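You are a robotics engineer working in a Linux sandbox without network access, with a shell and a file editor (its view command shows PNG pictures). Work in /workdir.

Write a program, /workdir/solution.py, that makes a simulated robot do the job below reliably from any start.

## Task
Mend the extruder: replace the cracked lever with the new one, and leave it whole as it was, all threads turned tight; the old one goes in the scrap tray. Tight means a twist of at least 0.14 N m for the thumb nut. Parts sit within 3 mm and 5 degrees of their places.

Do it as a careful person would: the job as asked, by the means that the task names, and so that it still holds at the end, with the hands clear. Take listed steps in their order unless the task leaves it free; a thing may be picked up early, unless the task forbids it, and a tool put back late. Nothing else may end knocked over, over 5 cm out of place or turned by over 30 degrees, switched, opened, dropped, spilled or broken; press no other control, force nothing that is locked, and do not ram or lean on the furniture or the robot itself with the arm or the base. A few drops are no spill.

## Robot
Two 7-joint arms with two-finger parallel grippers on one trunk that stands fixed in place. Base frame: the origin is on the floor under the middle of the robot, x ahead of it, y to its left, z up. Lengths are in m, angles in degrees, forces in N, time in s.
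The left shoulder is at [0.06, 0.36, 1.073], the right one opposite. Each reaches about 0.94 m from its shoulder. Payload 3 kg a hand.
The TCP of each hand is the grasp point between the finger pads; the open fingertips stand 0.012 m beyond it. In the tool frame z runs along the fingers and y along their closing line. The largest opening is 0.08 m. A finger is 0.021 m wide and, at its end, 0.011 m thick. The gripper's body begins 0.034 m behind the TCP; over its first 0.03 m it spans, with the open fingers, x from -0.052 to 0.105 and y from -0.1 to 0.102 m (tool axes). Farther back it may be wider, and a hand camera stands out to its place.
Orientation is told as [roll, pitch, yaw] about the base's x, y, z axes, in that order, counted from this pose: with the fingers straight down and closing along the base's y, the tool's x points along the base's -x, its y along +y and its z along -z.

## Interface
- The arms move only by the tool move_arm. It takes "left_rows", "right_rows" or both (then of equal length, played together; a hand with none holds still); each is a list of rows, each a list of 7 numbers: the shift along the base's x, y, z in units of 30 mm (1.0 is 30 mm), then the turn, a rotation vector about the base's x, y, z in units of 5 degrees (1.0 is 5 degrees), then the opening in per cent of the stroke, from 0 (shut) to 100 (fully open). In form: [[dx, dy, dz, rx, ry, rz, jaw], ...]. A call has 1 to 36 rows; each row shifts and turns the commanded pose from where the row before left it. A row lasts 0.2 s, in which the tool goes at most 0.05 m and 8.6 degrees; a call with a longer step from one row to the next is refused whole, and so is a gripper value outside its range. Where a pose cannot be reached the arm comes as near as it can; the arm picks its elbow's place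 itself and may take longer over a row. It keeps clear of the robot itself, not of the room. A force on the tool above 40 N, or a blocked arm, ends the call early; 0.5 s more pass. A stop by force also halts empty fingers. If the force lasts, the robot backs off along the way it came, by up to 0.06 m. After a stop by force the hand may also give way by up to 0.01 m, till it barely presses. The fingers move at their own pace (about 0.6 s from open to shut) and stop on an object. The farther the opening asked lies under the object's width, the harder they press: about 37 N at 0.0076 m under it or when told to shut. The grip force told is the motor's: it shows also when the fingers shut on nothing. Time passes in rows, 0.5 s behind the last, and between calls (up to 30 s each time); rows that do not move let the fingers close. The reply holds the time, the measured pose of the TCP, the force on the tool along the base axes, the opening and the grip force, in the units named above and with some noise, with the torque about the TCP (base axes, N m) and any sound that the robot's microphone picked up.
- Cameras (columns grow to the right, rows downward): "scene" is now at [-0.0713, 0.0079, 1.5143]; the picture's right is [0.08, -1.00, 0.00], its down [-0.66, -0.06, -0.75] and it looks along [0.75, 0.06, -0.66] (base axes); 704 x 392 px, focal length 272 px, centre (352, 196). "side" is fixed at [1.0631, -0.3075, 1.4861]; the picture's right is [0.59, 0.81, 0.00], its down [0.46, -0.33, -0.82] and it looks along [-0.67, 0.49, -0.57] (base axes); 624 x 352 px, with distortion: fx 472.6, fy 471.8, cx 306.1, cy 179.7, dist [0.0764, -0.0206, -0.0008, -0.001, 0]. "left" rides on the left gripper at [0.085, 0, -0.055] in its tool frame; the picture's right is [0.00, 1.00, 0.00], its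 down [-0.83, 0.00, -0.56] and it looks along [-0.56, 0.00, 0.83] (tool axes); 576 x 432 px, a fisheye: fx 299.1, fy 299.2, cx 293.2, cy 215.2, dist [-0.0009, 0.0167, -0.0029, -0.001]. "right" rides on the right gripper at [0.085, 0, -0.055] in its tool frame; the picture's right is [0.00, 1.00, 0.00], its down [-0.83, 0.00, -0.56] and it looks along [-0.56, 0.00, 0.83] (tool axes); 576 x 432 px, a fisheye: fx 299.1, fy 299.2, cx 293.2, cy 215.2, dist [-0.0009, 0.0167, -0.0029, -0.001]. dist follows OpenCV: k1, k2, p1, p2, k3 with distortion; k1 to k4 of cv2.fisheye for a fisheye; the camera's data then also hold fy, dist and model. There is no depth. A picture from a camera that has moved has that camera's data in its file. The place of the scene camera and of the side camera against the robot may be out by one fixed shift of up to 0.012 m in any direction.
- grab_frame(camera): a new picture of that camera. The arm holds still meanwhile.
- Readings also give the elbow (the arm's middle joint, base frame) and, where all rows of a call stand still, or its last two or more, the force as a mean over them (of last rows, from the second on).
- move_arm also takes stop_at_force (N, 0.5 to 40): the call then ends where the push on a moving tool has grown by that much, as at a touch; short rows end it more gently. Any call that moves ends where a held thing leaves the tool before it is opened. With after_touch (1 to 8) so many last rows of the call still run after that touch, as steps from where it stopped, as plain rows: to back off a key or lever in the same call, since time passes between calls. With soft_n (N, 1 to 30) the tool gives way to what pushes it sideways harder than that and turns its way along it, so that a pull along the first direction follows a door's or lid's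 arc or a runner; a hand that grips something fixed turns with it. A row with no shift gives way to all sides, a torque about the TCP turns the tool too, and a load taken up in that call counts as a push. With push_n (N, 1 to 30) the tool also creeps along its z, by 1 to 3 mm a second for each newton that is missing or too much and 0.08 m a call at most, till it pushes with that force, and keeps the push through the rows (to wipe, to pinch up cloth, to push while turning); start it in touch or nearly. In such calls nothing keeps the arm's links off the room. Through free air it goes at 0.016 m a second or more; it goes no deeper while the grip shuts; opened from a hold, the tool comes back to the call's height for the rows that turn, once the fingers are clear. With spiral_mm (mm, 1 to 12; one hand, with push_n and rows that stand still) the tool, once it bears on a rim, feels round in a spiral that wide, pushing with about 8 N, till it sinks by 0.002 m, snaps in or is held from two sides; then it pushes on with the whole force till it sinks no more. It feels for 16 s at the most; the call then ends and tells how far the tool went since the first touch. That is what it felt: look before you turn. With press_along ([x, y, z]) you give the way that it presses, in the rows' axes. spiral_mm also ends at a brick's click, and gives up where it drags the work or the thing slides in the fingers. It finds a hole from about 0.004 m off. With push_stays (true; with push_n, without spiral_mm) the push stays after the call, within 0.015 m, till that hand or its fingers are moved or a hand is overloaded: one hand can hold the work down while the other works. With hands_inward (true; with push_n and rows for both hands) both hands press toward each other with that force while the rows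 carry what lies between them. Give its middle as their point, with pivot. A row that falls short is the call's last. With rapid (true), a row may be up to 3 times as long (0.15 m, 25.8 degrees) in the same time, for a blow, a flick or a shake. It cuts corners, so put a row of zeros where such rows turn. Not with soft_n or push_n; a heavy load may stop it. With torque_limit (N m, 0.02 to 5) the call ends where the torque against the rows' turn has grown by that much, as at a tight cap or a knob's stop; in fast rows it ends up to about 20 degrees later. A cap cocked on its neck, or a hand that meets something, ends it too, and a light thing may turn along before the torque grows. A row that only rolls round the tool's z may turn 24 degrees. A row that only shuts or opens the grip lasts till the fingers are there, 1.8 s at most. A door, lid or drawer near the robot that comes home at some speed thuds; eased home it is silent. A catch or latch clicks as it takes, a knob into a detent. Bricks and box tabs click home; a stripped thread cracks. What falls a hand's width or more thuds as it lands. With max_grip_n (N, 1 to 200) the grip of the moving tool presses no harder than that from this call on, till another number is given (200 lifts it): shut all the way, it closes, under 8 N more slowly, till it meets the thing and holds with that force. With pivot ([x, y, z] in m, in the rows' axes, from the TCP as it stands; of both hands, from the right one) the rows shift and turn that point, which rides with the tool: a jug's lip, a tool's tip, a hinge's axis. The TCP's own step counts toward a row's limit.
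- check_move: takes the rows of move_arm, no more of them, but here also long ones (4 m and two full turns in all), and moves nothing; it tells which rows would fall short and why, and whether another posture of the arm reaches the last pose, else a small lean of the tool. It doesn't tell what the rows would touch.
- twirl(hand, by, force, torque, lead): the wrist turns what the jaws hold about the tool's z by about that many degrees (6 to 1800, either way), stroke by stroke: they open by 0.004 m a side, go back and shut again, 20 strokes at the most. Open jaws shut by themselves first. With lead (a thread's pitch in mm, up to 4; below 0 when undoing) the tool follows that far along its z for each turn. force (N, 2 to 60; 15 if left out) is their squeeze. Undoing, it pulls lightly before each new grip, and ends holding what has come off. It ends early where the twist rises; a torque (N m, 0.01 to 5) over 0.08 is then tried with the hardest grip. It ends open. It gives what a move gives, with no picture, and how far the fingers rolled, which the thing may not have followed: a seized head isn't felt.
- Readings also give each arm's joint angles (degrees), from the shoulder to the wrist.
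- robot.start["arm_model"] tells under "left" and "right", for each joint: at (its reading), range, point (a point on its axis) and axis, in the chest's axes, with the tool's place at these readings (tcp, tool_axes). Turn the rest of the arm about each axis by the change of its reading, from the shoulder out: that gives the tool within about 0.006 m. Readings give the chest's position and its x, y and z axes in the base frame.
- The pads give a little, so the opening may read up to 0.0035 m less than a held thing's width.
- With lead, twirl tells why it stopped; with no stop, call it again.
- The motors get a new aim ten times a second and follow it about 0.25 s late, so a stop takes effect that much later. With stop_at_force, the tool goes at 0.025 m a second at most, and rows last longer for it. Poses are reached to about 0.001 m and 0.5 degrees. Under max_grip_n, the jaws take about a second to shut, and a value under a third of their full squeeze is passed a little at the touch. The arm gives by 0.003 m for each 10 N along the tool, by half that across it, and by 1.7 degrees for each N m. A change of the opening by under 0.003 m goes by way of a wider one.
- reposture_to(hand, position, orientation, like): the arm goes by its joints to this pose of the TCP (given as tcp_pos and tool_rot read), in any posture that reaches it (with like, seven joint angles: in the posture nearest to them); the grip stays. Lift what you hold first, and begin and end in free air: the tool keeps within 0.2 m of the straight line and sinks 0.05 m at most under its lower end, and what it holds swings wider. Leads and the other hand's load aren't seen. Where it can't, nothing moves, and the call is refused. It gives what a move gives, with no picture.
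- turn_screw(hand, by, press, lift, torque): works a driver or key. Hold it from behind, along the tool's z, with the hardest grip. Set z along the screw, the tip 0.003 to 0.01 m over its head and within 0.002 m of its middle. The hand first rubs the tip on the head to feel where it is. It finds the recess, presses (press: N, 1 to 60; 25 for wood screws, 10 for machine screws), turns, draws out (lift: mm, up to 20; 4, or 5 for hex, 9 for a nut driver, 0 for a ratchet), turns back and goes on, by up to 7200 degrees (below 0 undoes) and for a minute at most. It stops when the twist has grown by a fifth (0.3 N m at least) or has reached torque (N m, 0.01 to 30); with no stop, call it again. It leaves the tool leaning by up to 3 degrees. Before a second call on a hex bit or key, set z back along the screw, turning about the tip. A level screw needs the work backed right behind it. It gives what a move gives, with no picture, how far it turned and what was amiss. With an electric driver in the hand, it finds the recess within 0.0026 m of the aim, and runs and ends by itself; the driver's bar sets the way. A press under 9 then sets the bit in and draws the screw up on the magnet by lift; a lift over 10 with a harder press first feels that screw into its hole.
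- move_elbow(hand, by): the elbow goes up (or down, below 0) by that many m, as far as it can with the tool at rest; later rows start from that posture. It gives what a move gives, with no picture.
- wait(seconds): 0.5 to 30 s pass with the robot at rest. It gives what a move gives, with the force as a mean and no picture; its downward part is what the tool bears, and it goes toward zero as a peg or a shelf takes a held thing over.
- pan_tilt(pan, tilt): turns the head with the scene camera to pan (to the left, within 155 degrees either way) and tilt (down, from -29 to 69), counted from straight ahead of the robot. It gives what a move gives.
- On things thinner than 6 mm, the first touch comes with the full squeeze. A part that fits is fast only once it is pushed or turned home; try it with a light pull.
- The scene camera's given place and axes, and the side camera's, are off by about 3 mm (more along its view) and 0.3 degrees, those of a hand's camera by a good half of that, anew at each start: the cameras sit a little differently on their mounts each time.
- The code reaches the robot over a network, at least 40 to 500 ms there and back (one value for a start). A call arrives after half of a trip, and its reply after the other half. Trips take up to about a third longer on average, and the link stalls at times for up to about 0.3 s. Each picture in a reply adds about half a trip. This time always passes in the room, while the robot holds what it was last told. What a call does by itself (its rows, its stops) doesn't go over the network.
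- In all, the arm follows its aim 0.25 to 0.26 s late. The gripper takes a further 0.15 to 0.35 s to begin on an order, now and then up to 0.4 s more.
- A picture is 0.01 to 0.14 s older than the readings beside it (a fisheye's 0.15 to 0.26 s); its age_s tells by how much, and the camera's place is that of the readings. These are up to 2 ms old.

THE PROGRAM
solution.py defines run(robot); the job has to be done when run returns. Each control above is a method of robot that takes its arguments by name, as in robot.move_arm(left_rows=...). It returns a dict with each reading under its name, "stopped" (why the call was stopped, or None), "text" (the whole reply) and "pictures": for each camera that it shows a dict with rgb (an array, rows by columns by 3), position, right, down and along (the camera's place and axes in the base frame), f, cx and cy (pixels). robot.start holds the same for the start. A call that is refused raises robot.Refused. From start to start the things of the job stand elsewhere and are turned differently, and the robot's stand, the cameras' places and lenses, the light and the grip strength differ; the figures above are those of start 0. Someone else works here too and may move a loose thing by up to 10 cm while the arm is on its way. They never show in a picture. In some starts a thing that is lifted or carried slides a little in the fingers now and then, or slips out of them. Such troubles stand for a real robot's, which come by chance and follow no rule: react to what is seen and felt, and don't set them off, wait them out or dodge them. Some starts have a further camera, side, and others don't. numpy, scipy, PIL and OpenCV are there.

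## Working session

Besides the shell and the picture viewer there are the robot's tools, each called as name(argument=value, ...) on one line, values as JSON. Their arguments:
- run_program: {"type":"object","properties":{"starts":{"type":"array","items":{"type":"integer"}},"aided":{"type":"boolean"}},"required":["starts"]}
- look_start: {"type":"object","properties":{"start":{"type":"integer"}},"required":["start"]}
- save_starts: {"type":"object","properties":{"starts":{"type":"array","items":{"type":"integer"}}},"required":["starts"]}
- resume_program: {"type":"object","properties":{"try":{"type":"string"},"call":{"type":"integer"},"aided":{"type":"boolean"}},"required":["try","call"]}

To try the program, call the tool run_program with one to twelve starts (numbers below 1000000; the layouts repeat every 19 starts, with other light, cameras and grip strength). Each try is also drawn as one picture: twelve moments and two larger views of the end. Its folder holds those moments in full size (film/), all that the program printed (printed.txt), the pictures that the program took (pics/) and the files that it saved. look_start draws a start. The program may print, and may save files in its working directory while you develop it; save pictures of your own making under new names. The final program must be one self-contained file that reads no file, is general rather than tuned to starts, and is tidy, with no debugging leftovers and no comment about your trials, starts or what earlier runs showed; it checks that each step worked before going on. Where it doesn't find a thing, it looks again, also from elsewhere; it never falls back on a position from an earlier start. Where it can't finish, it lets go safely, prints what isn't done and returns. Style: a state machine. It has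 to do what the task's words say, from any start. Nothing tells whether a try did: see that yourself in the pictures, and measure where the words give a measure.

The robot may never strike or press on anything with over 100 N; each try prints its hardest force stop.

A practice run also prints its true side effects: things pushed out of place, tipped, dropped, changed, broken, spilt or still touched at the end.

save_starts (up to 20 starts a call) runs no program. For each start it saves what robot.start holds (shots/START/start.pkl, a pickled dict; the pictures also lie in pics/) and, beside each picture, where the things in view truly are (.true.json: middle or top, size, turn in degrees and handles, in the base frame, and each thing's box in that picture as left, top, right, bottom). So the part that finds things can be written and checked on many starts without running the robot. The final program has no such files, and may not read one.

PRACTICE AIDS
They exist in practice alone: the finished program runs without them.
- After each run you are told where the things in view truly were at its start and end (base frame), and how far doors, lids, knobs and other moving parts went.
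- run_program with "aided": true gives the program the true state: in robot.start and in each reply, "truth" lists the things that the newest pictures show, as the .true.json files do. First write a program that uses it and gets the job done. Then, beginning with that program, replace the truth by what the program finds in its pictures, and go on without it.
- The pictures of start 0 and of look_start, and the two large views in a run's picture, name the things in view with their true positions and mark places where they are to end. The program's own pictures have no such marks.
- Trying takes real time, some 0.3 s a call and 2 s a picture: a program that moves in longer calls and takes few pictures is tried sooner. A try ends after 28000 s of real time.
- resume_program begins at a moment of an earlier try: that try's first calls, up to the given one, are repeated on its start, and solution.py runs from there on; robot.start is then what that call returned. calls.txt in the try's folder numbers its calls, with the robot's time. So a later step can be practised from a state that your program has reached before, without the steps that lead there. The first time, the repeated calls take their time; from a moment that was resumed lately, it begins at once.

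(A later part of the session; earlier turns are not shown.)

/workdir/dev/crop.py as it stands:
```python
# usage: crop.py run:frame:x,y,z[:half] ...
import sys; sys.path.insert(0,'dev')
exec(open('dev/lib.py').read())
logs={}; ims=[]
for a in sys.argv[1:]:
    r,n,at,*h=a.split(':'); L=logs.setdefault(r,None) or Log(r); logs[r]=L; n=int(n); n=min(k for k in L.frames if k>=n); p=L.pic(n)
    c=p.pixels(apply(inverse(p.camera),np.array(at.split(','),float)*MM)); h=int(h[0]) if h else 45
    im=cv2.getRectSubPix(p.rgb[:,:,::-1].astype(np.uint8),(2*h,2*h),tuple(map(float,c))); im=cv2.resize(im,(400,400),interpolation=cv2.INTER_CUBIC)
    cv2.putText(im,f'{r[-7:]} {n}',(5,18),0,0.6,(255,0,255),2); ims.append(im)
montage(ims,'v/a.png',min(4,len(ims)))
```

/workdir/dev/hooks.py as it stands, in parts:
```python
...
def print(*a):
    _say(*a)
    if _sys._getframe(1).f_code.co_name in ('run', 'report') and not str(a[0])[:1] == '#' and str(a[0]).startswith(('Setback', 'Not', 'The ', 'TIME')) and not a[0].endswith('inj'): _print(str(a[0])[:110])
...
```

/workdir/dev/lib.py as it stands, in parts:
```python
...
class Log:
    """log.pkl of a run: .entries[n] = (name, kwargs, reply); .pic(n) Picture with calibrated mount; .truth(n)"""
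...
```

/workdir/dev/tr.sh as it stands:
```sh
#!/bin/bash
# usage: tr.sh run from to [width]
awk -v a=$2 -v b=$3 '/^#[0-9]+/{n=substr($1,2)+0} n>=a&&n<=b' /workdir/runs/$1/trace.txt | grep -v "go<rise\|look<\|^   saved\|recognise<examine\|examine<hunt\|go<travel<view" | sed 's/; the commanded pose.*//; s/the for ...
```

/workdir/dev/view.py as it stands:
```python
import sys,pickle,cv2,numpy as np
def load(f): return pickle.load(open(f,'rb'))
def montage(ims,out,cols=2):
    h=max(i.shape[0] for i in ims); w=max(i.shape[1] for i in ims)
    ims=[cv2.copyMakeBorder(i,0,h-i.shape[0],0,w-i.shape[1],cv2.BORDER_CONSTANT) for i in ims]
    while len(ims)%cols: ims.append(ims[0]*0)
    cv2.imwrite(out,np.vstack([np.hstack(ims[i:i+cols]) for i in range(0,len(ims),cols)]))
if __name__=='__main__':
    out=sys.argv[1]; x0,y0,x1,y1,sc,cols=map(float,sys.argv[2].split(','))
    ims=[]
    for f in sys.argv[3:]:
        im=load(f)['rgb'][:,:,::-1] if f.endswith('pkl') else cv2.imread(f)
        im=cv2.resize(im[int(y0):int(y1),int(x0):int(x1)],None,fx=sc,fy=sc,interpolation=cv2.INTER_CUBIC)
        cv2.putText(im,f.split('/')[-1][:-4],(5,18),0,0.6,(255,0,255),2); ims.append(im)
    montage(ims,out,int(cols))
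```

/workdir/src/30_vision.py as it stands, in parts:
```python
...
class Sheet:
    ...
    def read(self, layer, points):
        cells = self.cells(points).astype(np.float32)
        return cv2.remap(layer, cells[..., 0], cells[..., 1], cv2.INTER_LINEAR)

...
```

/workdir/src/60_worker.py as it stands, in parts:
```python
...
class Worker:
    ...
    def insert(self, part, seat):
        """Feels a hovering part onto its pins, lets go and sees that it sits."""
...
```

```bash
cd /workdir; python3 - <<'E'
import sys; sys.path.insert(0,'/workdir/dev')
exec(open('/workdir/dev/lib.py').read())
L=Log('025_start44')
for n in (536,540,541): print(n,L.entries[n][0],str(L.entries[n][1])[:400],'\n',L.entries[n][2]['text'][:900])
E
cat runs/025_start63/printed.txt; dev/tr.sh 025_start63 170 222 | grep -v "fit " | head -50
```

```text
536 move_arm {'right_rows': [[0.0, 0.0, 1.140093591403557, 0.0, 0.0, 0.0, 34.37500000000001]]} 
 time_s: 1473.9
left_tcp_pos: [0.391, 0.399, 1.2518]
left_tool_rot: [0.0, 0.1, 0.0]
left_wrist_force: [-0.2, -0.6, 0.3]
left_torque: [0.0, 0.02, 0.01]
left_finger_gap: 0.0799
left_gripper_force: 0.0
left_joint angles: [14.9, -41.1, -14.1, 128.2, -9.2, 92.1, 3.8]
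left_elbow: [-0.0802, 0.4148, 1.3657]
right_tcp_pos: [0.6047, -0.0253, 1.0246]
right_tool_rot: [0.3, -8.2, -48.4]
right_wrist_force: [-0.3, 0.3, -0.1]
right_torque: [-0.03, 0.0, -0.03]
right_finger_gap: 0.0278
right_gripper_force: 0.0
right_joint angles: [17.0, 18.2, 18.3, 102.7, -15.9, 59.7, 90.8]
right_elbow: [0.2197, -0.2856, 1.3504]
right joints allow a turn about the tool's z of: [30.0, -320.0]
chest position: [-0.0, -0.0001, 1.0727]
chest axes: [[1.0, 0.0, 0.0], [0.0, 1.0, 0.0], [0.0, 0.0, 1.0]]
head pan, tilt: [-8.6, 43.0]
stops so far: 1, the hardest at 40 N
540 move_arm {'right_rows': [[0.011604651798465445, 0.03153371142950376, 0.0, 0.0, 0.0, 0.0, 34.37500000000001], [0.0, 0.0, 0.0, 0.0, 0.0, 0.0, 34.37500000000001]]} 
 time_s: 1484.2
left_tcp_pos: [0.391, 0.399, 1.2518]
left_tool_rot: [0.0, 0.1, 0.0]
left_wrist_force: [-0.2, 0.0, -0.7]
left_torque: [0.02, 0.02, 0.02]
left_finger_gap: 0.0799
left_gripper_force: 0.1
left_joint angles: [14.9, -41.1, -14.1, 128.2, -9.2, 92.1, 3.8]
left_elbow: [-0.0802, 0.4148, 1.3657]
right_tcp_pos: [0.6051, -0.0262, 1.0043]
right_tool_rot: [-0.1, 0.0, -156.5]
right_wrist_force: [0.4, -0.4, 0.0]
right_torque: [0.01, 0.02, -0.01]
right_finger_gap: 0.0278
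right_gripper_force: 0.0
right_joint angles: [-14.5, 29.5, 53.4, 101.7, -26.4, 62.4, -155.5]
right_elbow: [0.2693, -0.3452, 1.3254]
right joints allow a turn about the tool's z of: [290.0, -70.0]
chest position: [-0.0, -0.0001, 1.0727]
chest axes: [[1.0, 0.0, 0.0], [0.0, 1.0, 0.0], [0.0, 0.0, 1.0]]
head pan, tilt: [-8.6, 43.0]
stops so far: 1, the hardest at 40 N
541 move_arm {'right_rows': [[0.0029011629496163613, 0.007883427857375882, -0.1458099354824438, -0.004585237797120044, -0.001993889252709411, 0.0007192866343522913, 34.37500000000001], [0.0029011629496163613, 0.007883427857375998, -0.1458099354824438, -0.004585112632453987, -0.0019941770623290336, 0.0007192866343415777, 34.37500000000001], [0.0029011629496163613, 0.007883427857375998, -0.14580993548244012, -0. 
 time_s: 1485.6
left_tcp_pos: [0.3911, 0.3991, 1.2517]
left_tool_rot: [0.0, 0.1, 0.0]
left_wrist_force: [0.8, -0.8, 0.1]
left_torque: [0.03, 0.0, -0.02]
left_finger_gap: 0.0799
left_gripper_force: 0.0
left_joint angles: [14.9, -41.1, -14.1, 128.2, -9.2, 92.1, 3.8]
left_elbow: [-0.0802, 0.4148, 1.3657]
right_tcp_pos: [0.6066, -0.0265, 0.9961]
right_tool_rot: [0.0, 0.0, -156.5]
right_wrist_force: [0.1, 0.1, 0.0]
right_torque: [-0.03, -0.04, 0.02]
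right_finger_gap: 0.0279
right_gripper_force: 0.3
right_joint angles: [-14.1, 30.2, 52.8, 101.9, -27.1, 61.7, -155.2]
right_elbow: [0.273, -0.3468, 1.3201]
right joints allow a turn about the tool's z of: [290.0, -70.0]
chest position: [-0.0, -0.0001, 1.0727]
chest axes: [[1.0, 0.0, 0.0], [0.0, 1.0, 0.0], [0.0, 0.0, 1.0]]
head pan, tilt: [-8.6, 43.0]
stops so far: 1, the hardest at 40 N
stopped in row 4 (right hand): the force on the tool changed b
DROP #112
  found #133 uv [-74.  94.  10.] lean 91 
  tipped #153 110 -> 90
  tipped #171 110 -> 90
Setback (tighten the thumb nuts): the thumb nut does not come to rest there
  tipped #201 35 -> 0
DROP #215
NOT FOUND thumb nut
TIME CAP
 TRUE thumb nut ((0.703, -0.098, 0.91), 60.0, 90)
 plan direct thumb nut 0.2s cost inf None
 plan stopover thumb nut 13.9s cost 19.0 right grip [0. 4.82 6. ] lean [-0. 75. 0.] yaw 90 -> uv [-185.61 -47.66 10.64] -105
#173 463.3 R go<travel<take n27 d[-4.97 3.32 -1.27] r179 | [ 703.2 -98.1 1024.6] [-0.3, -15.0, 148.7] F[0.1, -0.1, -0.1] T0.02 g30.6/0 j7 -123
#174 465.1 R go<travel<take n6 d[ 0.23 -0.38 -81.88] r-0 | [703.3 -98.8 942.8] [0.1, -15.0, 148.8] F[-0.2, 0.3, 0.3] T0.0 g30.6/0 j7 -124
#177 468.6 R go<take n6 d[ -0.31 0.38 -28.01] r1 | [702.7 -98.2 914.5] [0.2, -15.0, 149.3] F[-0.1, 0.2, 0.2] T0.01 g30.6/0 j7 -124
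#178 470.0 R shift<set_fingers<take n1 d[0. 0. 0.] r0 | [702.8 -98.3 914.5] [0.1, -15.0, 149.3] F[-0.05, -0.17, 0.17] T-0.02 g19.8/36 j7 -124
#179 471.5 R shift<take n4 d[ 0. 0. 20.] r0 | [703.8 -98.6 933.9] [0.1, -15.0, 149.3] F[-0.5, 1.1, 0.5] T0.03 g19.8/36 j7 -124
 plan direct thumb nut 0.0s cost inf None
 plan stopover thumb nut 5.4s cost 13.3 right grip [0. 4.63 5.59] lean [-0. 75. 0.] yaw 90 -> uv [-50.04 133.5 10.64] -15
#180 485.5 R carry<hover n36 d[ 23.25 -22.51 11.97] r-209 | [ 725.9 -121.3 946.4] [0.0, 40.0, -59.9] F[-0.3, -1.0, -0.4] T-0.01 g19.8/36 j7 59
#181 486.4 R carry<hover n1 d[ 0. 0. -7.98] r0 | [ 726.1 -120.3 938.9] [0.0, 40.0, -60.0] F[-0.1, -0.1, 0.2] T0.02 g19.8/36 j7 59
 TRUE thumb nut ((0.724, -0.118, 0.937), -118.0, 35)
 plan direct thumb nut 0.0s cost inf None
 plan stopover thumb nut 4.6s cost 13.3 right grip [-0.27 3.91 8.07] lean [-0.13 74.99 0. ] yaw 90 -> uv [-50.04 133.5 10.64] -15
#184 493.9 R carry<hover n4 d[0.29 1.27 0.6 ] r-0 | [ 727.5 -119. 938.4] [0.0, 40.0, -60.0] F[0.0, -0.8, -0.3] T-0.03 g19.8/36 j7 59
 TRUE thumb nut ((0.726, -0.116, 0.937), -118.0, 35)
#187 497.2 R put<_put_told n5 d[ -1.11 0.07 -18.81] r-0 | [ 726.4 -119.9 925.5] [0.1, 39.9, -59.9] F[-0.7, -1.1, 0.5] T-0.01 g19.8/36 j7 58 STOP stopped in row 5 (right hand): FORCE
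 TRUE thumb nut ((0.725, -0.117, 0.924), -118.0, 36)
#188 498.5 R shift<sink<put n11 d[ 0. 0. -12.81] r0 | [ 726.7 -120. 925.3] [0.2, 39.8, -59.8] F[-0.6, 0.2, 0.9] T-0.02 g19.8/36 j7 58 STOP stopped in row 3 (right hand): FORCE
 TRUE thumb nut ((0.725, -0.117, 0.923), -119.0, 36)
#191 501.4 R shift<sink<put n11 d[ 0. 0. -12.69] r0 | [ 727. -119.5 925.3] [0.1, 39.9, -59.9] F[-0.3, -0.5, 1.5] T0.03 g19.8/36 j7 58 STOP stopped in row 3 (right hand): FORCE
 TRUE thumb nut ((0.726, -0.117, 0.923), -119.0, 36)
Setback (tighten the thumb nuts): the thumb nut does not come to rest there
Recover
#192 503.2 R shift<is_held_back<recover n6 d[0. 0. 8.] r0 | [ 727. -119.5 932.4] [0.0, 39.9, -60.0] F[0.1, -1.6, -0.3] T0.0 g19.8/36 j7 59
Tighten the thumb nuts
 plan direct thumb nut 0.0s cost inf None
 plan stopover thumb nut 5.5s cost 15.6 right grip [-0.27 4.04 8.11] lean [-0.14 75.01 0. ] yaw 90 -> uv [187.54 145.05 10.64] -15
#193 512.9 R carry<hover n17 d[-160.68 -175.8 7.22] r-0 | [ 565.8 -295.8 939.3] [-0.3, 40.3, -60.3] F[-0.3, 0.7, -0.2] T-0.01 g19.8/36 j7 38
 TRUE thumb nut ((0.564, -0.293, 0.938), -118.0, 35)
#196 516.2 R put<_put_told n5 d[ 0.51 0.7 -19.4 ] r-0 | [ 565.6 -295.8 919.4] [0.3, 40.0, -59.9] F[-0.3, 0.0, -0.3] T-0.04 g19.8/36 j7 37
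#197 518.0 R shift<sink<put n6 d[ 0. 0. -6.49] r0 | [ 565.8 -295.1 916. ] [0.3, 40.0, -60.0] F[-0.7, 0.1, 0.3] T-0.01 g19.8/36 j7 36 STOP stopped in row 6 (right hand): FORCE
 TRUE thumb nut ((0.564, -0.292, 0.914), -119.0, 35)
#198 519.2 R shift<set_fingers<let_go n1 d[0. 0. 0.] r0 | [ 565.8 -295. 916. ] [0.3, 40.0, -59.9] F[-0.09, 0.2, 0.22] T0.04 g26.0/0 j7 36
#199 520.7 R shift<let_go<put n4 d[ 0. 0. 28.] r0 | [ 565.4 -295.2 944.4] [0.3, 39.9, -60.0] F[-0.6, 0.0, -0.4] T-0.01 g26.0/0 j7 38
 TRUE thumb nut ((0.569, -0.301, 0.906), -113.0, 0)
 plan direct thumb nut 0.0s cost 1.1 right grip [ 0. 0. 14.] lean [0. 0. 0.] yaw 72 -> uv [-30. -16. 99.] 144
#203 529.5 R go<travel<take n21 d[ 3.58 -6.05 0.63] r132 | [ 569.6 -301.7 1025.2] [-0.2, -0.1, 71.8] F[-0.4, 1.1, 0.7] T0.01 g30.5/0 j7 -65
#204 531.3 R go<travel<take n6 d[ -0.12 -0.25 -83.23] r-0 | [ 570.5 -302.2 941.6] [0.4, 0.1, 71.5] F[-0.4, 0.7, 0.5] T0.02 g30.5/0 j7 -65
#207 533.7 R go<take n1 d[-1.29 1.08 0.02] r-0 | [ 569.7 -301. 941.8] [-0.2, 0.0, 71.0] F[0.3, -0.9, -0.7] T0.0 g30.5/0 j7 -64
#208 535.6 R go<take n6 d[ -0.49 0.08 -27.88] r0 | [ 569. -300.7 914.5] [-0.2, 0.0, 71.0] F[0.2, 0.5, -0.6] T0.0 g30.5/0 j7 -64
#209 536.8 R shift<set_fingers<take n1 d[0. 0. 0.] r0 | [ 568.9 -300.7 914.3] [-0.2, 0.0, 71.0] F[0.0, -0.02, -0.13] T0.04 g19.4/36 j7 -64
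#210 538.3 R shift<take n4 d[ 0. 0. 20.] r0 | [ 567.6 -300.5 933. ] [-0.1, 0.0, 71.0] F[0.8, -0.4, -0.2] T0.0 g19.4/36 j7 -64
 plan direct thumb nut 0.0s cost 0.1 right grip [ 0.04 0.13 14.58] lean [0. 0. 0.] yaw 72 -> uv [-30. -16. 99.] 144
#211 543.6 R carry<hover<fit_nuts n22 d[ 37.68 274.68 74.51] r10 | [ 606.8 -25.8 1009.3] [0.1, 0.0, 81.0] F[-0.6, 0.2, -0.4] T0.0 g19.4/36 j7 -46
 TRUE thumb nut ((0.607, -0.026, 1.002), -102.0, 0)
#214 550.7 R carry<_tumble<fit_nuts n17 d[ 86.24 20.38 -34.52] r31 | [692. -4.3 973.4] [-0.1, -46.4, 112.1] F[0.0, 0.9, 0.6] T0.0 g19.4/36 j7 -103
DROP
#215 552.2 R shift<set_fingers<_tumble n1 d[0. 0. 0.] r0 | [691.9 -4.3 973.3] [-0.1, -46.4, 112.0] F[-0.13, -0.04, -0.07] T0.05 g26.1/0 j7 -103
```

```bash
cd /workdir; sed -n 1,389p src/30_vision.py
```

```text
# ---------------------------------------------------------------------------
# Pictures
# ---------------------------------------------------------------------------

class Picture:
    """One picture with its camera and the share of each colour at each pixel."""

    def __init__(self, data, arm=None):
        self.data, self.arm = data, arm
        self.rgb = data["rgb"].astype(np.float32)
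        self.told = np.eye(4)
        self.told[:3] = np.c_[data["right"], data["down"], data["along"], data["position"]]
        self.told[:3, :3] = Rotation.from_matrix(self.told[:3, :3]).as_matrix()
        self.valid = np.ones(self.rgb.shape[:2], np.float32)
        if arm:
            self.tool, self.fingers = arm.tool, finger_shape(round(arm.gap / MM))
            self.valid, self.body = self._hand_masks()
        self.share = self._colours()

    @property
    def camera(self):
        return self.told @ self.arm.mount if self.arm else self.told

    def _hand_masks(self):
        """The pixels that surely show the room, and some that surely show the gripper's grey body."""
        rows, columns = np.indices(self.rgb.shape[:2])
        across, down = columns - self.data["cx"], rows - self.data["cy"]
        in_lens, below_rim = np.hypot(across, down) < 305, rows - 410 + 0.00075 * across ** 2
        return (in_lens & (below_rim < 0)).astype(np.float32), (below_rim > 30) & (np.hypot(across, down) < 285)

    def _colours(self):
        """Colours are told against that of the wooden bench."""
        level = np.log(cv2.GaussianBlur(self.rgb, (0, 0), 0.7) + 8)
        red, blue = level[..., 0] - level[..., 1], level[..., 2] - level[..., 1]
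        wood = np.array([0.1, -0.26])
        if self.arm:
            wood += np.median(red[self.body]), np.median(blue[self.body])
        for width in (0.2, 0.14):
            near = (np.hypot(red - wood[0], blue - wood[1]) < width) & (level[..., 1] > 4.7) & (self.valid > 0)
            if near.mean() > 0.02:
                wood = np.array([np.median(red[near]), np.median(blue[near])])
        if self.arm:
            self.arm.woods.append(wood)
            wood = np.median(self.arm.woods, 0)
        red, blue = (red - wood[0]).astype(np.float32), (blue - wood[1]).astype(np.float32)
        self.chroma = red, blue
        return {
            "green": ramp(-red, 0.2, 0.36) * ramp(-blue, -0.12, 0.02),
            "orange": ramp(red, 0.11, 0.21) * ramp(-blue - red / 2, -0.28, -0.19) * ramp(-red, -0.75, -0.6),
            "yellow": ramp(-blue - np.abs(red + 0.02), 0.13, 0.31) * ramp(-np.abs(red), -0.24, -0.14),
            "red": ramp(red, 0.3, 0.48) * ramp(blue, -0.1, 0.03),
            "grey": ramp(blue, 0.06, 0.16) * ramp(-np.abs(red + 0.08), -0.2, -0.12),
            "wood": ramp(-np.abs(red - 0.02), -0.18, -0.12) * ramp(-np.abs(blue + 0.06), -0.24, -0.18),
        }

    def pixels(self, rays):
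        """Where rays, given in the camera's axes, fall in the picture."""
        data = self.data
        x, y, z = np.moveaxis(rays, -1, 0)
        k = data.get("dist")
        if data.get("model") == "fisheye":
            radius = np.hypot(x, y) + 1e-12
            angle = np.minimum(np.arctan2(radius, z), 1.4)
            square = angle * angle
            scale = angle * (1 + square * (k[0] + square * (k[1] + square * (k[2] + square * k[3])))) / radius
        else:
            scale = 1 / np.maximum(z, 1e-6)
        return np.stack([data["cx"] + data["f"] * x * scale, data["cy"] + data.get("fy", data["f"]) * y * scale], -1)

    def sample(self, layer, rays):
        """A layer of the picture along a two-dimensional array of rays."""
        spots = np.clip(self.pixels(rays), -9, 9999).astype(np.float32)
        return cv2.remap(layer, spots[..., 0], spots[..., 1], cv2.INTER_LINEAR)

    def first_hits(self, rays, scene):
        """For rays in the camera's axes: the first piece that each meets, or None."""
        if self.arm:
            scene = scene + [(self.fingers, self.tool)]
        pieces, lengths = [None], [np.full(len(rays), 99.0)]
        for shape, place in scene:
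            camera = inverse(place) @ self.camera
            local = rays @ camera[:3, :3].T
            pieces += shape
            lengths += [piece.entry(camera[:3, 3], local) for piece in shape]
        return pieces, np.argmin(lengths, 0)


# ---------------------------------------------------------------------------
# Fitting shapes to the edges in pictures
# ---------------------------------------------------------------------------

PIXEL = 1 / 299.0
EDGE_WEIGHT = 0.5
EDGE_BIAS = 0.15
Edges = collections.namedtuple("Edges", "points planes worth wanted")

# Quality is the share of a shape's edges that lie where they should; evidence is those less the missing ones.
Fit = collections.namedtuple("Fit", "place quality evidence")
NO_FIT = Fit(None, 0.0, 0.0)


def visible_edges(picture, shape, place, scene):
    """The points on a shape's edges that the picture should show.

    Yields the piece, whether they lie within its outline, the points, their rays
    and the ways across the edge, off the piece's face (both in the camera's axes).
    """
    view = inverse(picture.camera) @ place
    eye = inverse(view)[:3, 3]
    groups = []
    for piece in shape:
        if piece.colour:
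            points, first, second = piece.edges
            facing = [((eye - points) * face).sum(1) > 0 for face in (first, second)]
            on_end = facing[0] & (first[:, 2] != 0)
            end_shines = piece.colour == "grey" and on_end.any() and abs(place[2, 2]) > 0.5
            edges = points, np.cross(first, second), np.where(on_end[:, None], second, first + second)
            groups.append((piece, False, *np.array(edges)[:, on_end if end_shines else facing[0] != facing[1]]))
            if piece.is_rib:
                groups.append((piece, True, *np.array(edges)[:, on_end & facing[1] & (first[:, 2] > 0)]))
            if len(piece.holes) and on_end.any():
                points, inward = piece.rims(points[on_end][0, 2])
                groups.append((piece, True, points, np.cross(UP, inward), inward))
    for piece, is_inner, points, along, outward in filter(lambda group: len(group[2]), groups):
        rays = unit(points - eye)
        across = unit(np.cross(along, rays))
        across *= np.sign((across * outward).sum(1, keepdims=True))
        rays, across = rays @ view[:3, :3].T, across @ view[:3, :3].T
        probes = rays + np.array([-2.5, -0.7, 0.7, 3.5])[:, None, None] * PIXEL * across
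        pieces, hits = picture.first_hits(probes.reshape(-1, 3), scene)
        hits = hits.reshape(4, -1)
        alike = np.array([bool(other) and other.colour == piece.colour for other in pieces])[hits]
        own = np.array([other is piece for other in pieces])[hits]
        if is_inner:
            keep = own.all(0)
        elif piece.colour == "grey":
            keep = own[:2].all(0)
        else:
            keep = own[1] & alike[0] & ~alike[2:].any(0)
        if keep.any():
            keep &= picture.sample(picture.valid, probes).min(0) > 0.99
        if keep.any():
            yield piece, is_inner, points[keep], rays[keep], across[keep]


def measure_edges(picture, shape, place, scene, reach):
    """Looks for each visible edge within `reach` pixels of where it should be.

    Gives the points that were found, for each the normal of the plane of sight
    in which it was seen and its worth, and the worth of all that were looked
    for. Small features are worth nearly as much as long outlines.
    """
    found, planes, worth, wanted = [np.zeros((0, 3))], [np.zeros((0, 3))], [], 0.0
    steps = np.arange(-2 * reach - 6, 2 * reach + 7) / 2
    middle = slice(6, -6)
    for piece, is_inner, points, rays, across in visible_edges(picture, shape, place, scene):
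        line = rays[:, None] + steps[:, None] * PIXEL * across[:, None]
        colour = picture.sample(picture.rgb, line)
        slope = np.linalg.norm(np.roll(colour, 1, 1) - np.roll(colour, -1, 1), axis=2)
        share = picture.sample(picture.share[piece.colour], line)
        light = colour.sum(2) + 30

        def inside(values):
            return (values[:, 1:-11] + values[:, 2:-10] + values[:, 3:-9]) / 3

        def outside(values):
            return (values[:, 9:-3] + values[:, 10:-2] + values[:, 11:-1]) / 3

        likely = inside(share) - outside(share)
        if is_inner or piece.colour == "grey":
            darker = ramp(1 - outside(light) / inside(light), 0.05, 0.3)
            likely = np.maximum(likely, darker * (1 if is_inner else inside(share)))
        peak = (slope[:, middle] >= slope[:, 5:-7]) & (slope[:, middle] > slope[:, 7:-5])
        score = peak * likely * np.sqrt(slope[:, middle]) / (1 + (steps[middle] / (reach + 1)) ** 2)
        best, row = score.argmax(1), np.arange(len(points))
        faintest = np.clip(0.025 * light[row, best + 6], 3, 8)
        good = (likely[row, best] > 0.4) & (slope[row, best + 6] > faintest) & peak[row, best]
        before, top, after = (slope[row, best + 6 + k] for k in (-1, 0, 1))
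        shift = steps[best + 6] + 0.25 * (after - before) / np.maximum(2 * top - before - after, 1e-6)
        found.append(points[good])
        planes.append(unit(across - (shift * PIXEL)[:, None] * rays)[good])
        worth += [1 / (len(points) + 15)] * good.sum()
        wanted += len(points) / (len(points) + 15)
    return Edges(np.vstack(found), np.vstack(planes), np.array(worth), wanted)


def misses(view, edges):
    """By how many pixels the points, seen under this view, miss their edges."""
    return (unit(apply(view, edges.points)) * edges.planes).sum(1) / PIXEL


def judge(place, seen, errors):
    """How well the edges that were looked for bear a place out."""
    found = (np.concatenate([edges.worth for edges in seen]) / (1 + (errors / 1.3) ** 4)).sum()
    wanted = max(sum(edges.wanted for edges in seen), 0.8)
    return Fit(place, found / wanted, 2 * found - wanted)


def best_first(fits, least_quality):
    return sorted((entry for entry in fits if entry.quality > least_quality), key=lambda entry: -entry.evidence)


def settle_values(residuals, values, softness):
    """Robust least squares; the values are scaled so that each has a prior of 0 +- 1."""
    for _ in range(5):
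        base = residuals(values)
        slopes = np.array([(residuals(values + 1e-4 * step) - base) / 1e-4 for step in np.eye(len(values))])
        weighted = slopes * (EDGE_WEIGHT / (1 + (base / softness) ** 2))
        values = values - np.linalg.solve(weighted @ slopes.T + np.eye(len(values)), weighted @ base + values)
    return values


def fit(pictures, shape, guess, scene, spread, axes=None, reaches=(8, 4, 2, 2)):
    """Moves a shape onto its edges in the pictures.

    `spread` tells how far off the guess may be: three shifts in mm and three
    turns in degrees, along and about `axes`.
    """
    if axes is None:
        axes = flat(*apply(guess, middle_of(shape)))
    scale = np.array(spread, float) * ([MM] * 3 + [1] * 3)
    local, cameras = inverse(axes) @ guess, [inverse(picture.camera) for picture in pictures]

    def place_for(values):
        return axes @ pose(*(values[:6] * scale).reshape(2, 3)) @ local

    def residuals(values):
        place = place_for(values)
        errors = [misses(camera @ place, edges) for camera, edges in zip(cameras, seen)]
        return np.concatenate(errors) + values[6] * EDGE_BIAS

    values = np.zeros(7)
    for reach in reaches:
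        place = place_for(values)
        seen = [measure_edges(picture, shape, place, scene + [(shape, place)], reach) for picture in pictures]
        values = settle_values(residuals, values, max(0.5, reach / 4))
    return judge(place_for(values), seen, residuals(values))


def calibrate(arm, pictures, shape, guess, spread):
    """Finds how the arm's camera sits on its mount from several views of a level shape.

    `spread` is that of the shape's guessed place, in mm. Gives the shape's fit.
    """
    def mount_and_place(values):
        mount = pose(values[:3] * 2 * MM, values[3:6] * 0.3)
        return mount, guess @ flat(*values[6:9] * spread * MM, values[9] * spread * 0.6)

    def residuals(values):
        mount, place = mount_and_place(values)
        errors = [misses(inverse(picture.told @ mount) @ place, edges) for picture, edges in zip(pictures, seen)]
        return np.concatenate(errors) + values[10] * EDGE_BIAS

    values = np.zeros(11)
    arm.mount, place = mount_and_place(values)
    for reach in (12, 8, 4, 2, 2):
        seen = [measure_edges(picture, shape, place, [(shape, place)], reach) for picture in pictures]
        values = settle_values(residuals, values, max(0.5, reach / 4))
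        arm.mount, place = mount_and_place(values)
    return judge(place, seen, residuals(values))


# ---------------------------------------------------------------------------
# Finding things that lie anywhere
# ---------------------------------------------------------------------------

class Sheet:
    """A level square of cells onto which pictures and shapes are thrown."""

    def __init__(self, middle, half, cell):
        self.cell, self.count = cell, 2 * round(half / cell) + 1
        self.corner = np.array(middle, float) - np.array([1, 1, 0]) * (self.count // 2) * cell

    def point(self, column, row):
        return self.corner + np.stack([column, row, np.zeros_like(row)], -1) * self.cell

    def cells(self, points):
        return (np.asarray(points)[..., :2] - self.corner[:2]) / self.cell

    def read(self, layer, points):
        cells = self.cells(points).astype(np.float32)
        return cv2.remap(layer, cells[..., 0], cells[..., 1], cv2.INTER_LINEAR)

    def throw(self, picture, layer):
        rows, columns = np.indices((self.count, self.count))
        return picture.sample(layer * picture.valid, apply(inverse(picture.camera), self.point(columns, rows)))

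    def sketch(self, eye, scene, colour=None):
        """Where the things show this colour (or show at all) when seen from the eye."""
        canvas = np.zeros((self.count, self.count), np.uint8)
        pieces = [(apply(place, piece.corners), piece) for shape, place in scene for piece in shape]
        for corners, piece in sorted(pieces, key=lambda entry: entry[0][:, 2].max()):
            stretch = (eye[2] - self.corner[2]) / np.maximum(eye[2] - corners[:, 2:], 0.005)
            outline = np.round(self.cells(eye + (corners - eye) * stretch) * 8).astype(np.int32)
            cv2.fillConvexPoly(canvas, cv2.convexHull(outline), int(colour in (None, piece.colour)), shift=3)
        return canvas.astype(np.float32)

    def hidden(self, picture, scene):
        """The cells that known things or the fingers hide in this picture."""
        if picture.arm:
            scene = scene + [(picture.fingers, picture.tool)]
        return cv2.dilate(self.sketch(picture.camera[:3, 3], scene), np.ones((3, 3)))


def patches(picture, colour, sheet, area, scene, factor):
    """The middles of the patches of a colour whose area is within a factor of this one, the likeliest first."""
    seen = sheet.throw(picture, picture.share[colour]) * (1 - sheet.hidden(picture, scene))
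    mask = cv2.morphologyEx((seen > 0.5).astype(np.uint8), cv2.MORPH_OPEN, np.ones((3, 3)))
    mask = cv2.morphologyEx(mask, cv2.MORPH_CLOSE, np.ones((3, 3)))
    _, _, stats, middles = cv2.connectedComponentsWithStats(mask)
    misfit = np.abs(np.log(stats[1:, cv2.CC_STAT_AREA] * sheet.cell ** 2 / area))
    return [sheet.point(*middles[1 + index]) for index in np.argsort(misfit) if misfit[index] < math.log(factor)]


def likely_places(picture, colour, shape, posture, patch, floor, yaws, scene, count):
    """The places on the floor near a patch at which a shape in this posture best matches the colour."""
    radius = np.abs(apply(posture, corners_of([piece for piece in shape if piece.colour]))[:, :2]).max()
    inner, outer = (Sheet(patch, radius * share + 0.012, 0.001) for share in (1.4, 2.1))
    shown = outer.throw(picture, np.ones_like(picture.valid)) * (1 - outer.hidden(picture, scene))
    evidence = (2 * outer.throw(picture, picture.share[colour]) - 1) * shown
    found = []
    for yaw in yaws:
        place = flat(patch[0], patch[1], floor, yaw)
        drawn = inner.sketch(picture.camera[:3, 3], [(shape, place @ posture)], colour)
        scores = cv2.matchTemplate(evidence, drawn - 0.5 * (cv2.dilate(drawn, np.ones((7, 7))) - drawn), cv2.TM_CCORR)
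        _, score, _, cell = cv2.minMaxLoc(scores)
        shift = (np.array(cell) - (outer.count - inner.count) / 2) * outer.cell
        found.append((score, flat(*shift, 0) @ place))
    best = []
    for _, place in sorted(found, key=lambda entry: -entry[0]):
        if len(best) < count and all(abs(wrap(yaw_of(place) - yaw_of(other))) > 15 for other in best):
            best.append(place)
    return [place @ posture for place in best]


def votes_for(pictures, colour, points):
    """How well the pictures agree that each of a two-dimensional array of points has a colour."""
    return np.mean([picture.sample(picture.share[colour] * picture.valid, apply(inverse(picture.camera), points))
                    for picture in pictures], 0)


def lumps(pictures, colour, floor, volume, scene):
    """The middles of the lumps of a colour near a point of the floor, those of about this volume first.

    Lumps that known things account for are left out; what has no colour counts as grey.
    """
    grid = floor + np.moveaxis(np.mgrid[0.003:0.1:0.003, -0.15:0.15:0.003, -0.15:0.15:0.003], 0, -1)[..., ::-1]
    filled = np.array([votes_for(pictures, colour, layer) > 0.7 for layer in grid])
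    explained = np.zeros(filled.sum())
    for picture in pictures if filled.any() else ():
        pieces, hits = picture.first_hits(unit(apply(inverse(picture.camera), grid[filled])), scene)
        explained += np.array([bool(piece) and (piece.colour or "grey") == colour for piece in pieces])[hits]
    filled[filled] = explained < len(pictures) - 1
    labels, _ = ndimage.label(ndimage.binary_dilation(filled))
    misfit = np.abs(np.log((np.bincount(labels[filled], minlength=1) + 0.01) * 0.003 ** 3 / volume))
    return [grid[filled & (labels == label)].mean(0) for label in np.argsort(misfit) if misfit[label] < 3]


def likely_poses(pictures, colour, shape, middle, roll, yaws):
    """The leaning poses near a middle in which a shape, so rolled, best fills its colour in the pictures."""
    inner = np.vstack([piece.edges[0][::5] for piece in shape if piece.colour == colour]) - middle_of(shape)
    shifts = middle + 4 * MM * np.array(list(itertools.product((0, -1, 1), repeat=3)))
    turns = [flat(0, 0, 0, yaw) @ pose(turn=(0, pitch, 0)) @ pose(turn=(roll + tilt, 0, 0))
             for pitch in (0, -12, 12, -25, 25, -40, 40, -55, 55, -70, 70)
             for tilt in (0, -20, 20, -40, 40) for yaw in yaws]
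    points = np.array([apply(turn, 0.9 * inner) for turn in turns])
    scores = np.array([votes_for(pictures, colour, points + shift).mean(1) for shift in shifts])
    best = []
    for index in np.argsort(-scores.max(0).round(2), kind="stable"):
        if len(best) < 4 and all(angle_between(turns[index], other) > 25 for other in best):
            best.append(flat(*shifts[scores[:, index].argmax()]) @ turns[index] @ flat(*-middle_of(shape)))
    return best


def extruder_in(picture):
    """The best fit of the closed extruder to a picture, on a bench of unknown height."""
    found = [NO_FIT]
    eye = picture.camera[:3, 3]
    for depth in np.geomspace(0.17, 0.5, 10):
        sheet = Sheet(eye - depth * UP, 1.8 * depth, 0.003)
        for patch in patches(picture, "green", sheet, 4700e-6, [], 1.3)[:2]:
            for guess in likely_places(picture, "green", EXTRUDER, np.eye(4), patch, patch[2] - 0.07,
                                       range(0, 360, 10), [], 1):
                for half_turn in (0, 180):
                    found.append(fit([picture], EXTRUDER, guess @ flat(0, 0, 0, half_turn), [],
                                     (20, 20, 20, 0, 0, 8), reaches=(4, 3, 2)))
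    return max(found, key=lambda entry: entry.quality)
```

```bash
cd /workdir; grep -n "grab\|look<" runs/025_start63/trace.txt | awk -F'[#: ]+' '$2>215' | cut -c1-120 | head -30; dev/tr.sh 025_start63 215 300 | grep -v "^#" | head -30; cat dev/t27.py
```

```text
447:#221  R look<view<view_by_any_arm
450:#224  R look<view<view_by_any_arm
452:#227  R look<view<view_by_any_arm
454:#230  R look<view<view_by_any_arm
456:#233  R look<view<view_by_any_arm
458:#236  R look<view<view_by_any_arm
460:#239  R look<view<view_by_any_arm
462:#242  R look<view<view_by_any_arm
464:#245  R look<view<view_by_any_arm
467:#249  R look<view<view_by_any_arm
469:#252  R look<view<view_by_any_arm
481:#256  R look<view<view_by_any_arm
483:#259  R look<view<view_by_any_arm
485:#262  R look<view<view_by_any_arm
488:#266  R look<view<view_by_any_arm
492:#271  R look<view<view_by_any_arm
501:#275  R look<view<view_by_any_arm
503:#278  R look<view<view_by_any_arm
505:#281  R look<view<view_by_any_arm
507:#284  R look<view<view_by_any_arm
509:#287  R look<view<view_by_any_arm
Setback (tighten the thumb nuts): inj
Recover
Tighten the thumb nuts
 TRUE thumb nut ((0.651, 0.157, 0.906), -99.0, 0)
TIME CAP
.
# replays the hunts of runs with saved states
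import sys,time; sys.path.insert(0,'dev')
exec(open('dev/lib.py').read())
def hunts(run):
    out=[]; cur=None; last=0
    for l in open(glob.glob(f'runs/{run}*')[0]+'/trace.txt'):
        m=re.match(r'\s+saved at call (\d+)',l)
        if m: last=int(m.group(1)); cur=None
        m=re.match(r'#(\d+)  [LR] look<view<view_by_any',l)
        if m:
            if cur is None: cur=(last,[]); out.append(cur)
            cur[1].append(int(m.group(1)))
    return [h for h in out if len(h[1])>=5]
def tell(part,pl): return f'{(apply(pl,part.middle)*1000).round(1)} yaw {yaw_of(pl):.0f} lean {lean_of(pl):.1f}'
if __name__=='__main__':
  for run in sys.argv[1:]:
    L=Log(run)
    for n,fr in hunts(run):
        d,state=load_state(run,n); b=d['bench']; lost=[p for p in b.parts if p.lost]
        if not lost: continue
        part=lost[0]; P=[L.pic(k) for k in fr[:3]]; t=time.time()
        for p in P: p.arm.woods=[]
        S=b.suspects(part,P,np.r_[part.centre[:2],b.level]); print(run,n,part.name,len(fr),'frames; suspects',len(S),S and tell(part,S[0]),'%.0fs'%(time.time()-t))
        if S:
            pt=apply(S[0],part.middle); near=[s for s in S if np.linalg.norm(apply(s,part.middle)-pt)<.02]
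            close=[L.pic(k) for k in fr[3:5]]; w=d['worker']; t=time.time()
            if w.examine(part,close,near): print('      ->',tell(part,part.place),part.seat or '','q %.2f'%fit(close,part.shape,part.place,b.scene(part),(.1,)*6,reaches=(2,)).quality,'%.0fs'%(time.time()-t))
            else: print('      -> no')
```

```bash
cd /workdir; python3 dev/crop.py $(for n in 221 224 227 230 233 236 239 242 245 249 252 256; do echo 025_start63:$n:651,157,906:50; done)
```

```text
(no output)
```

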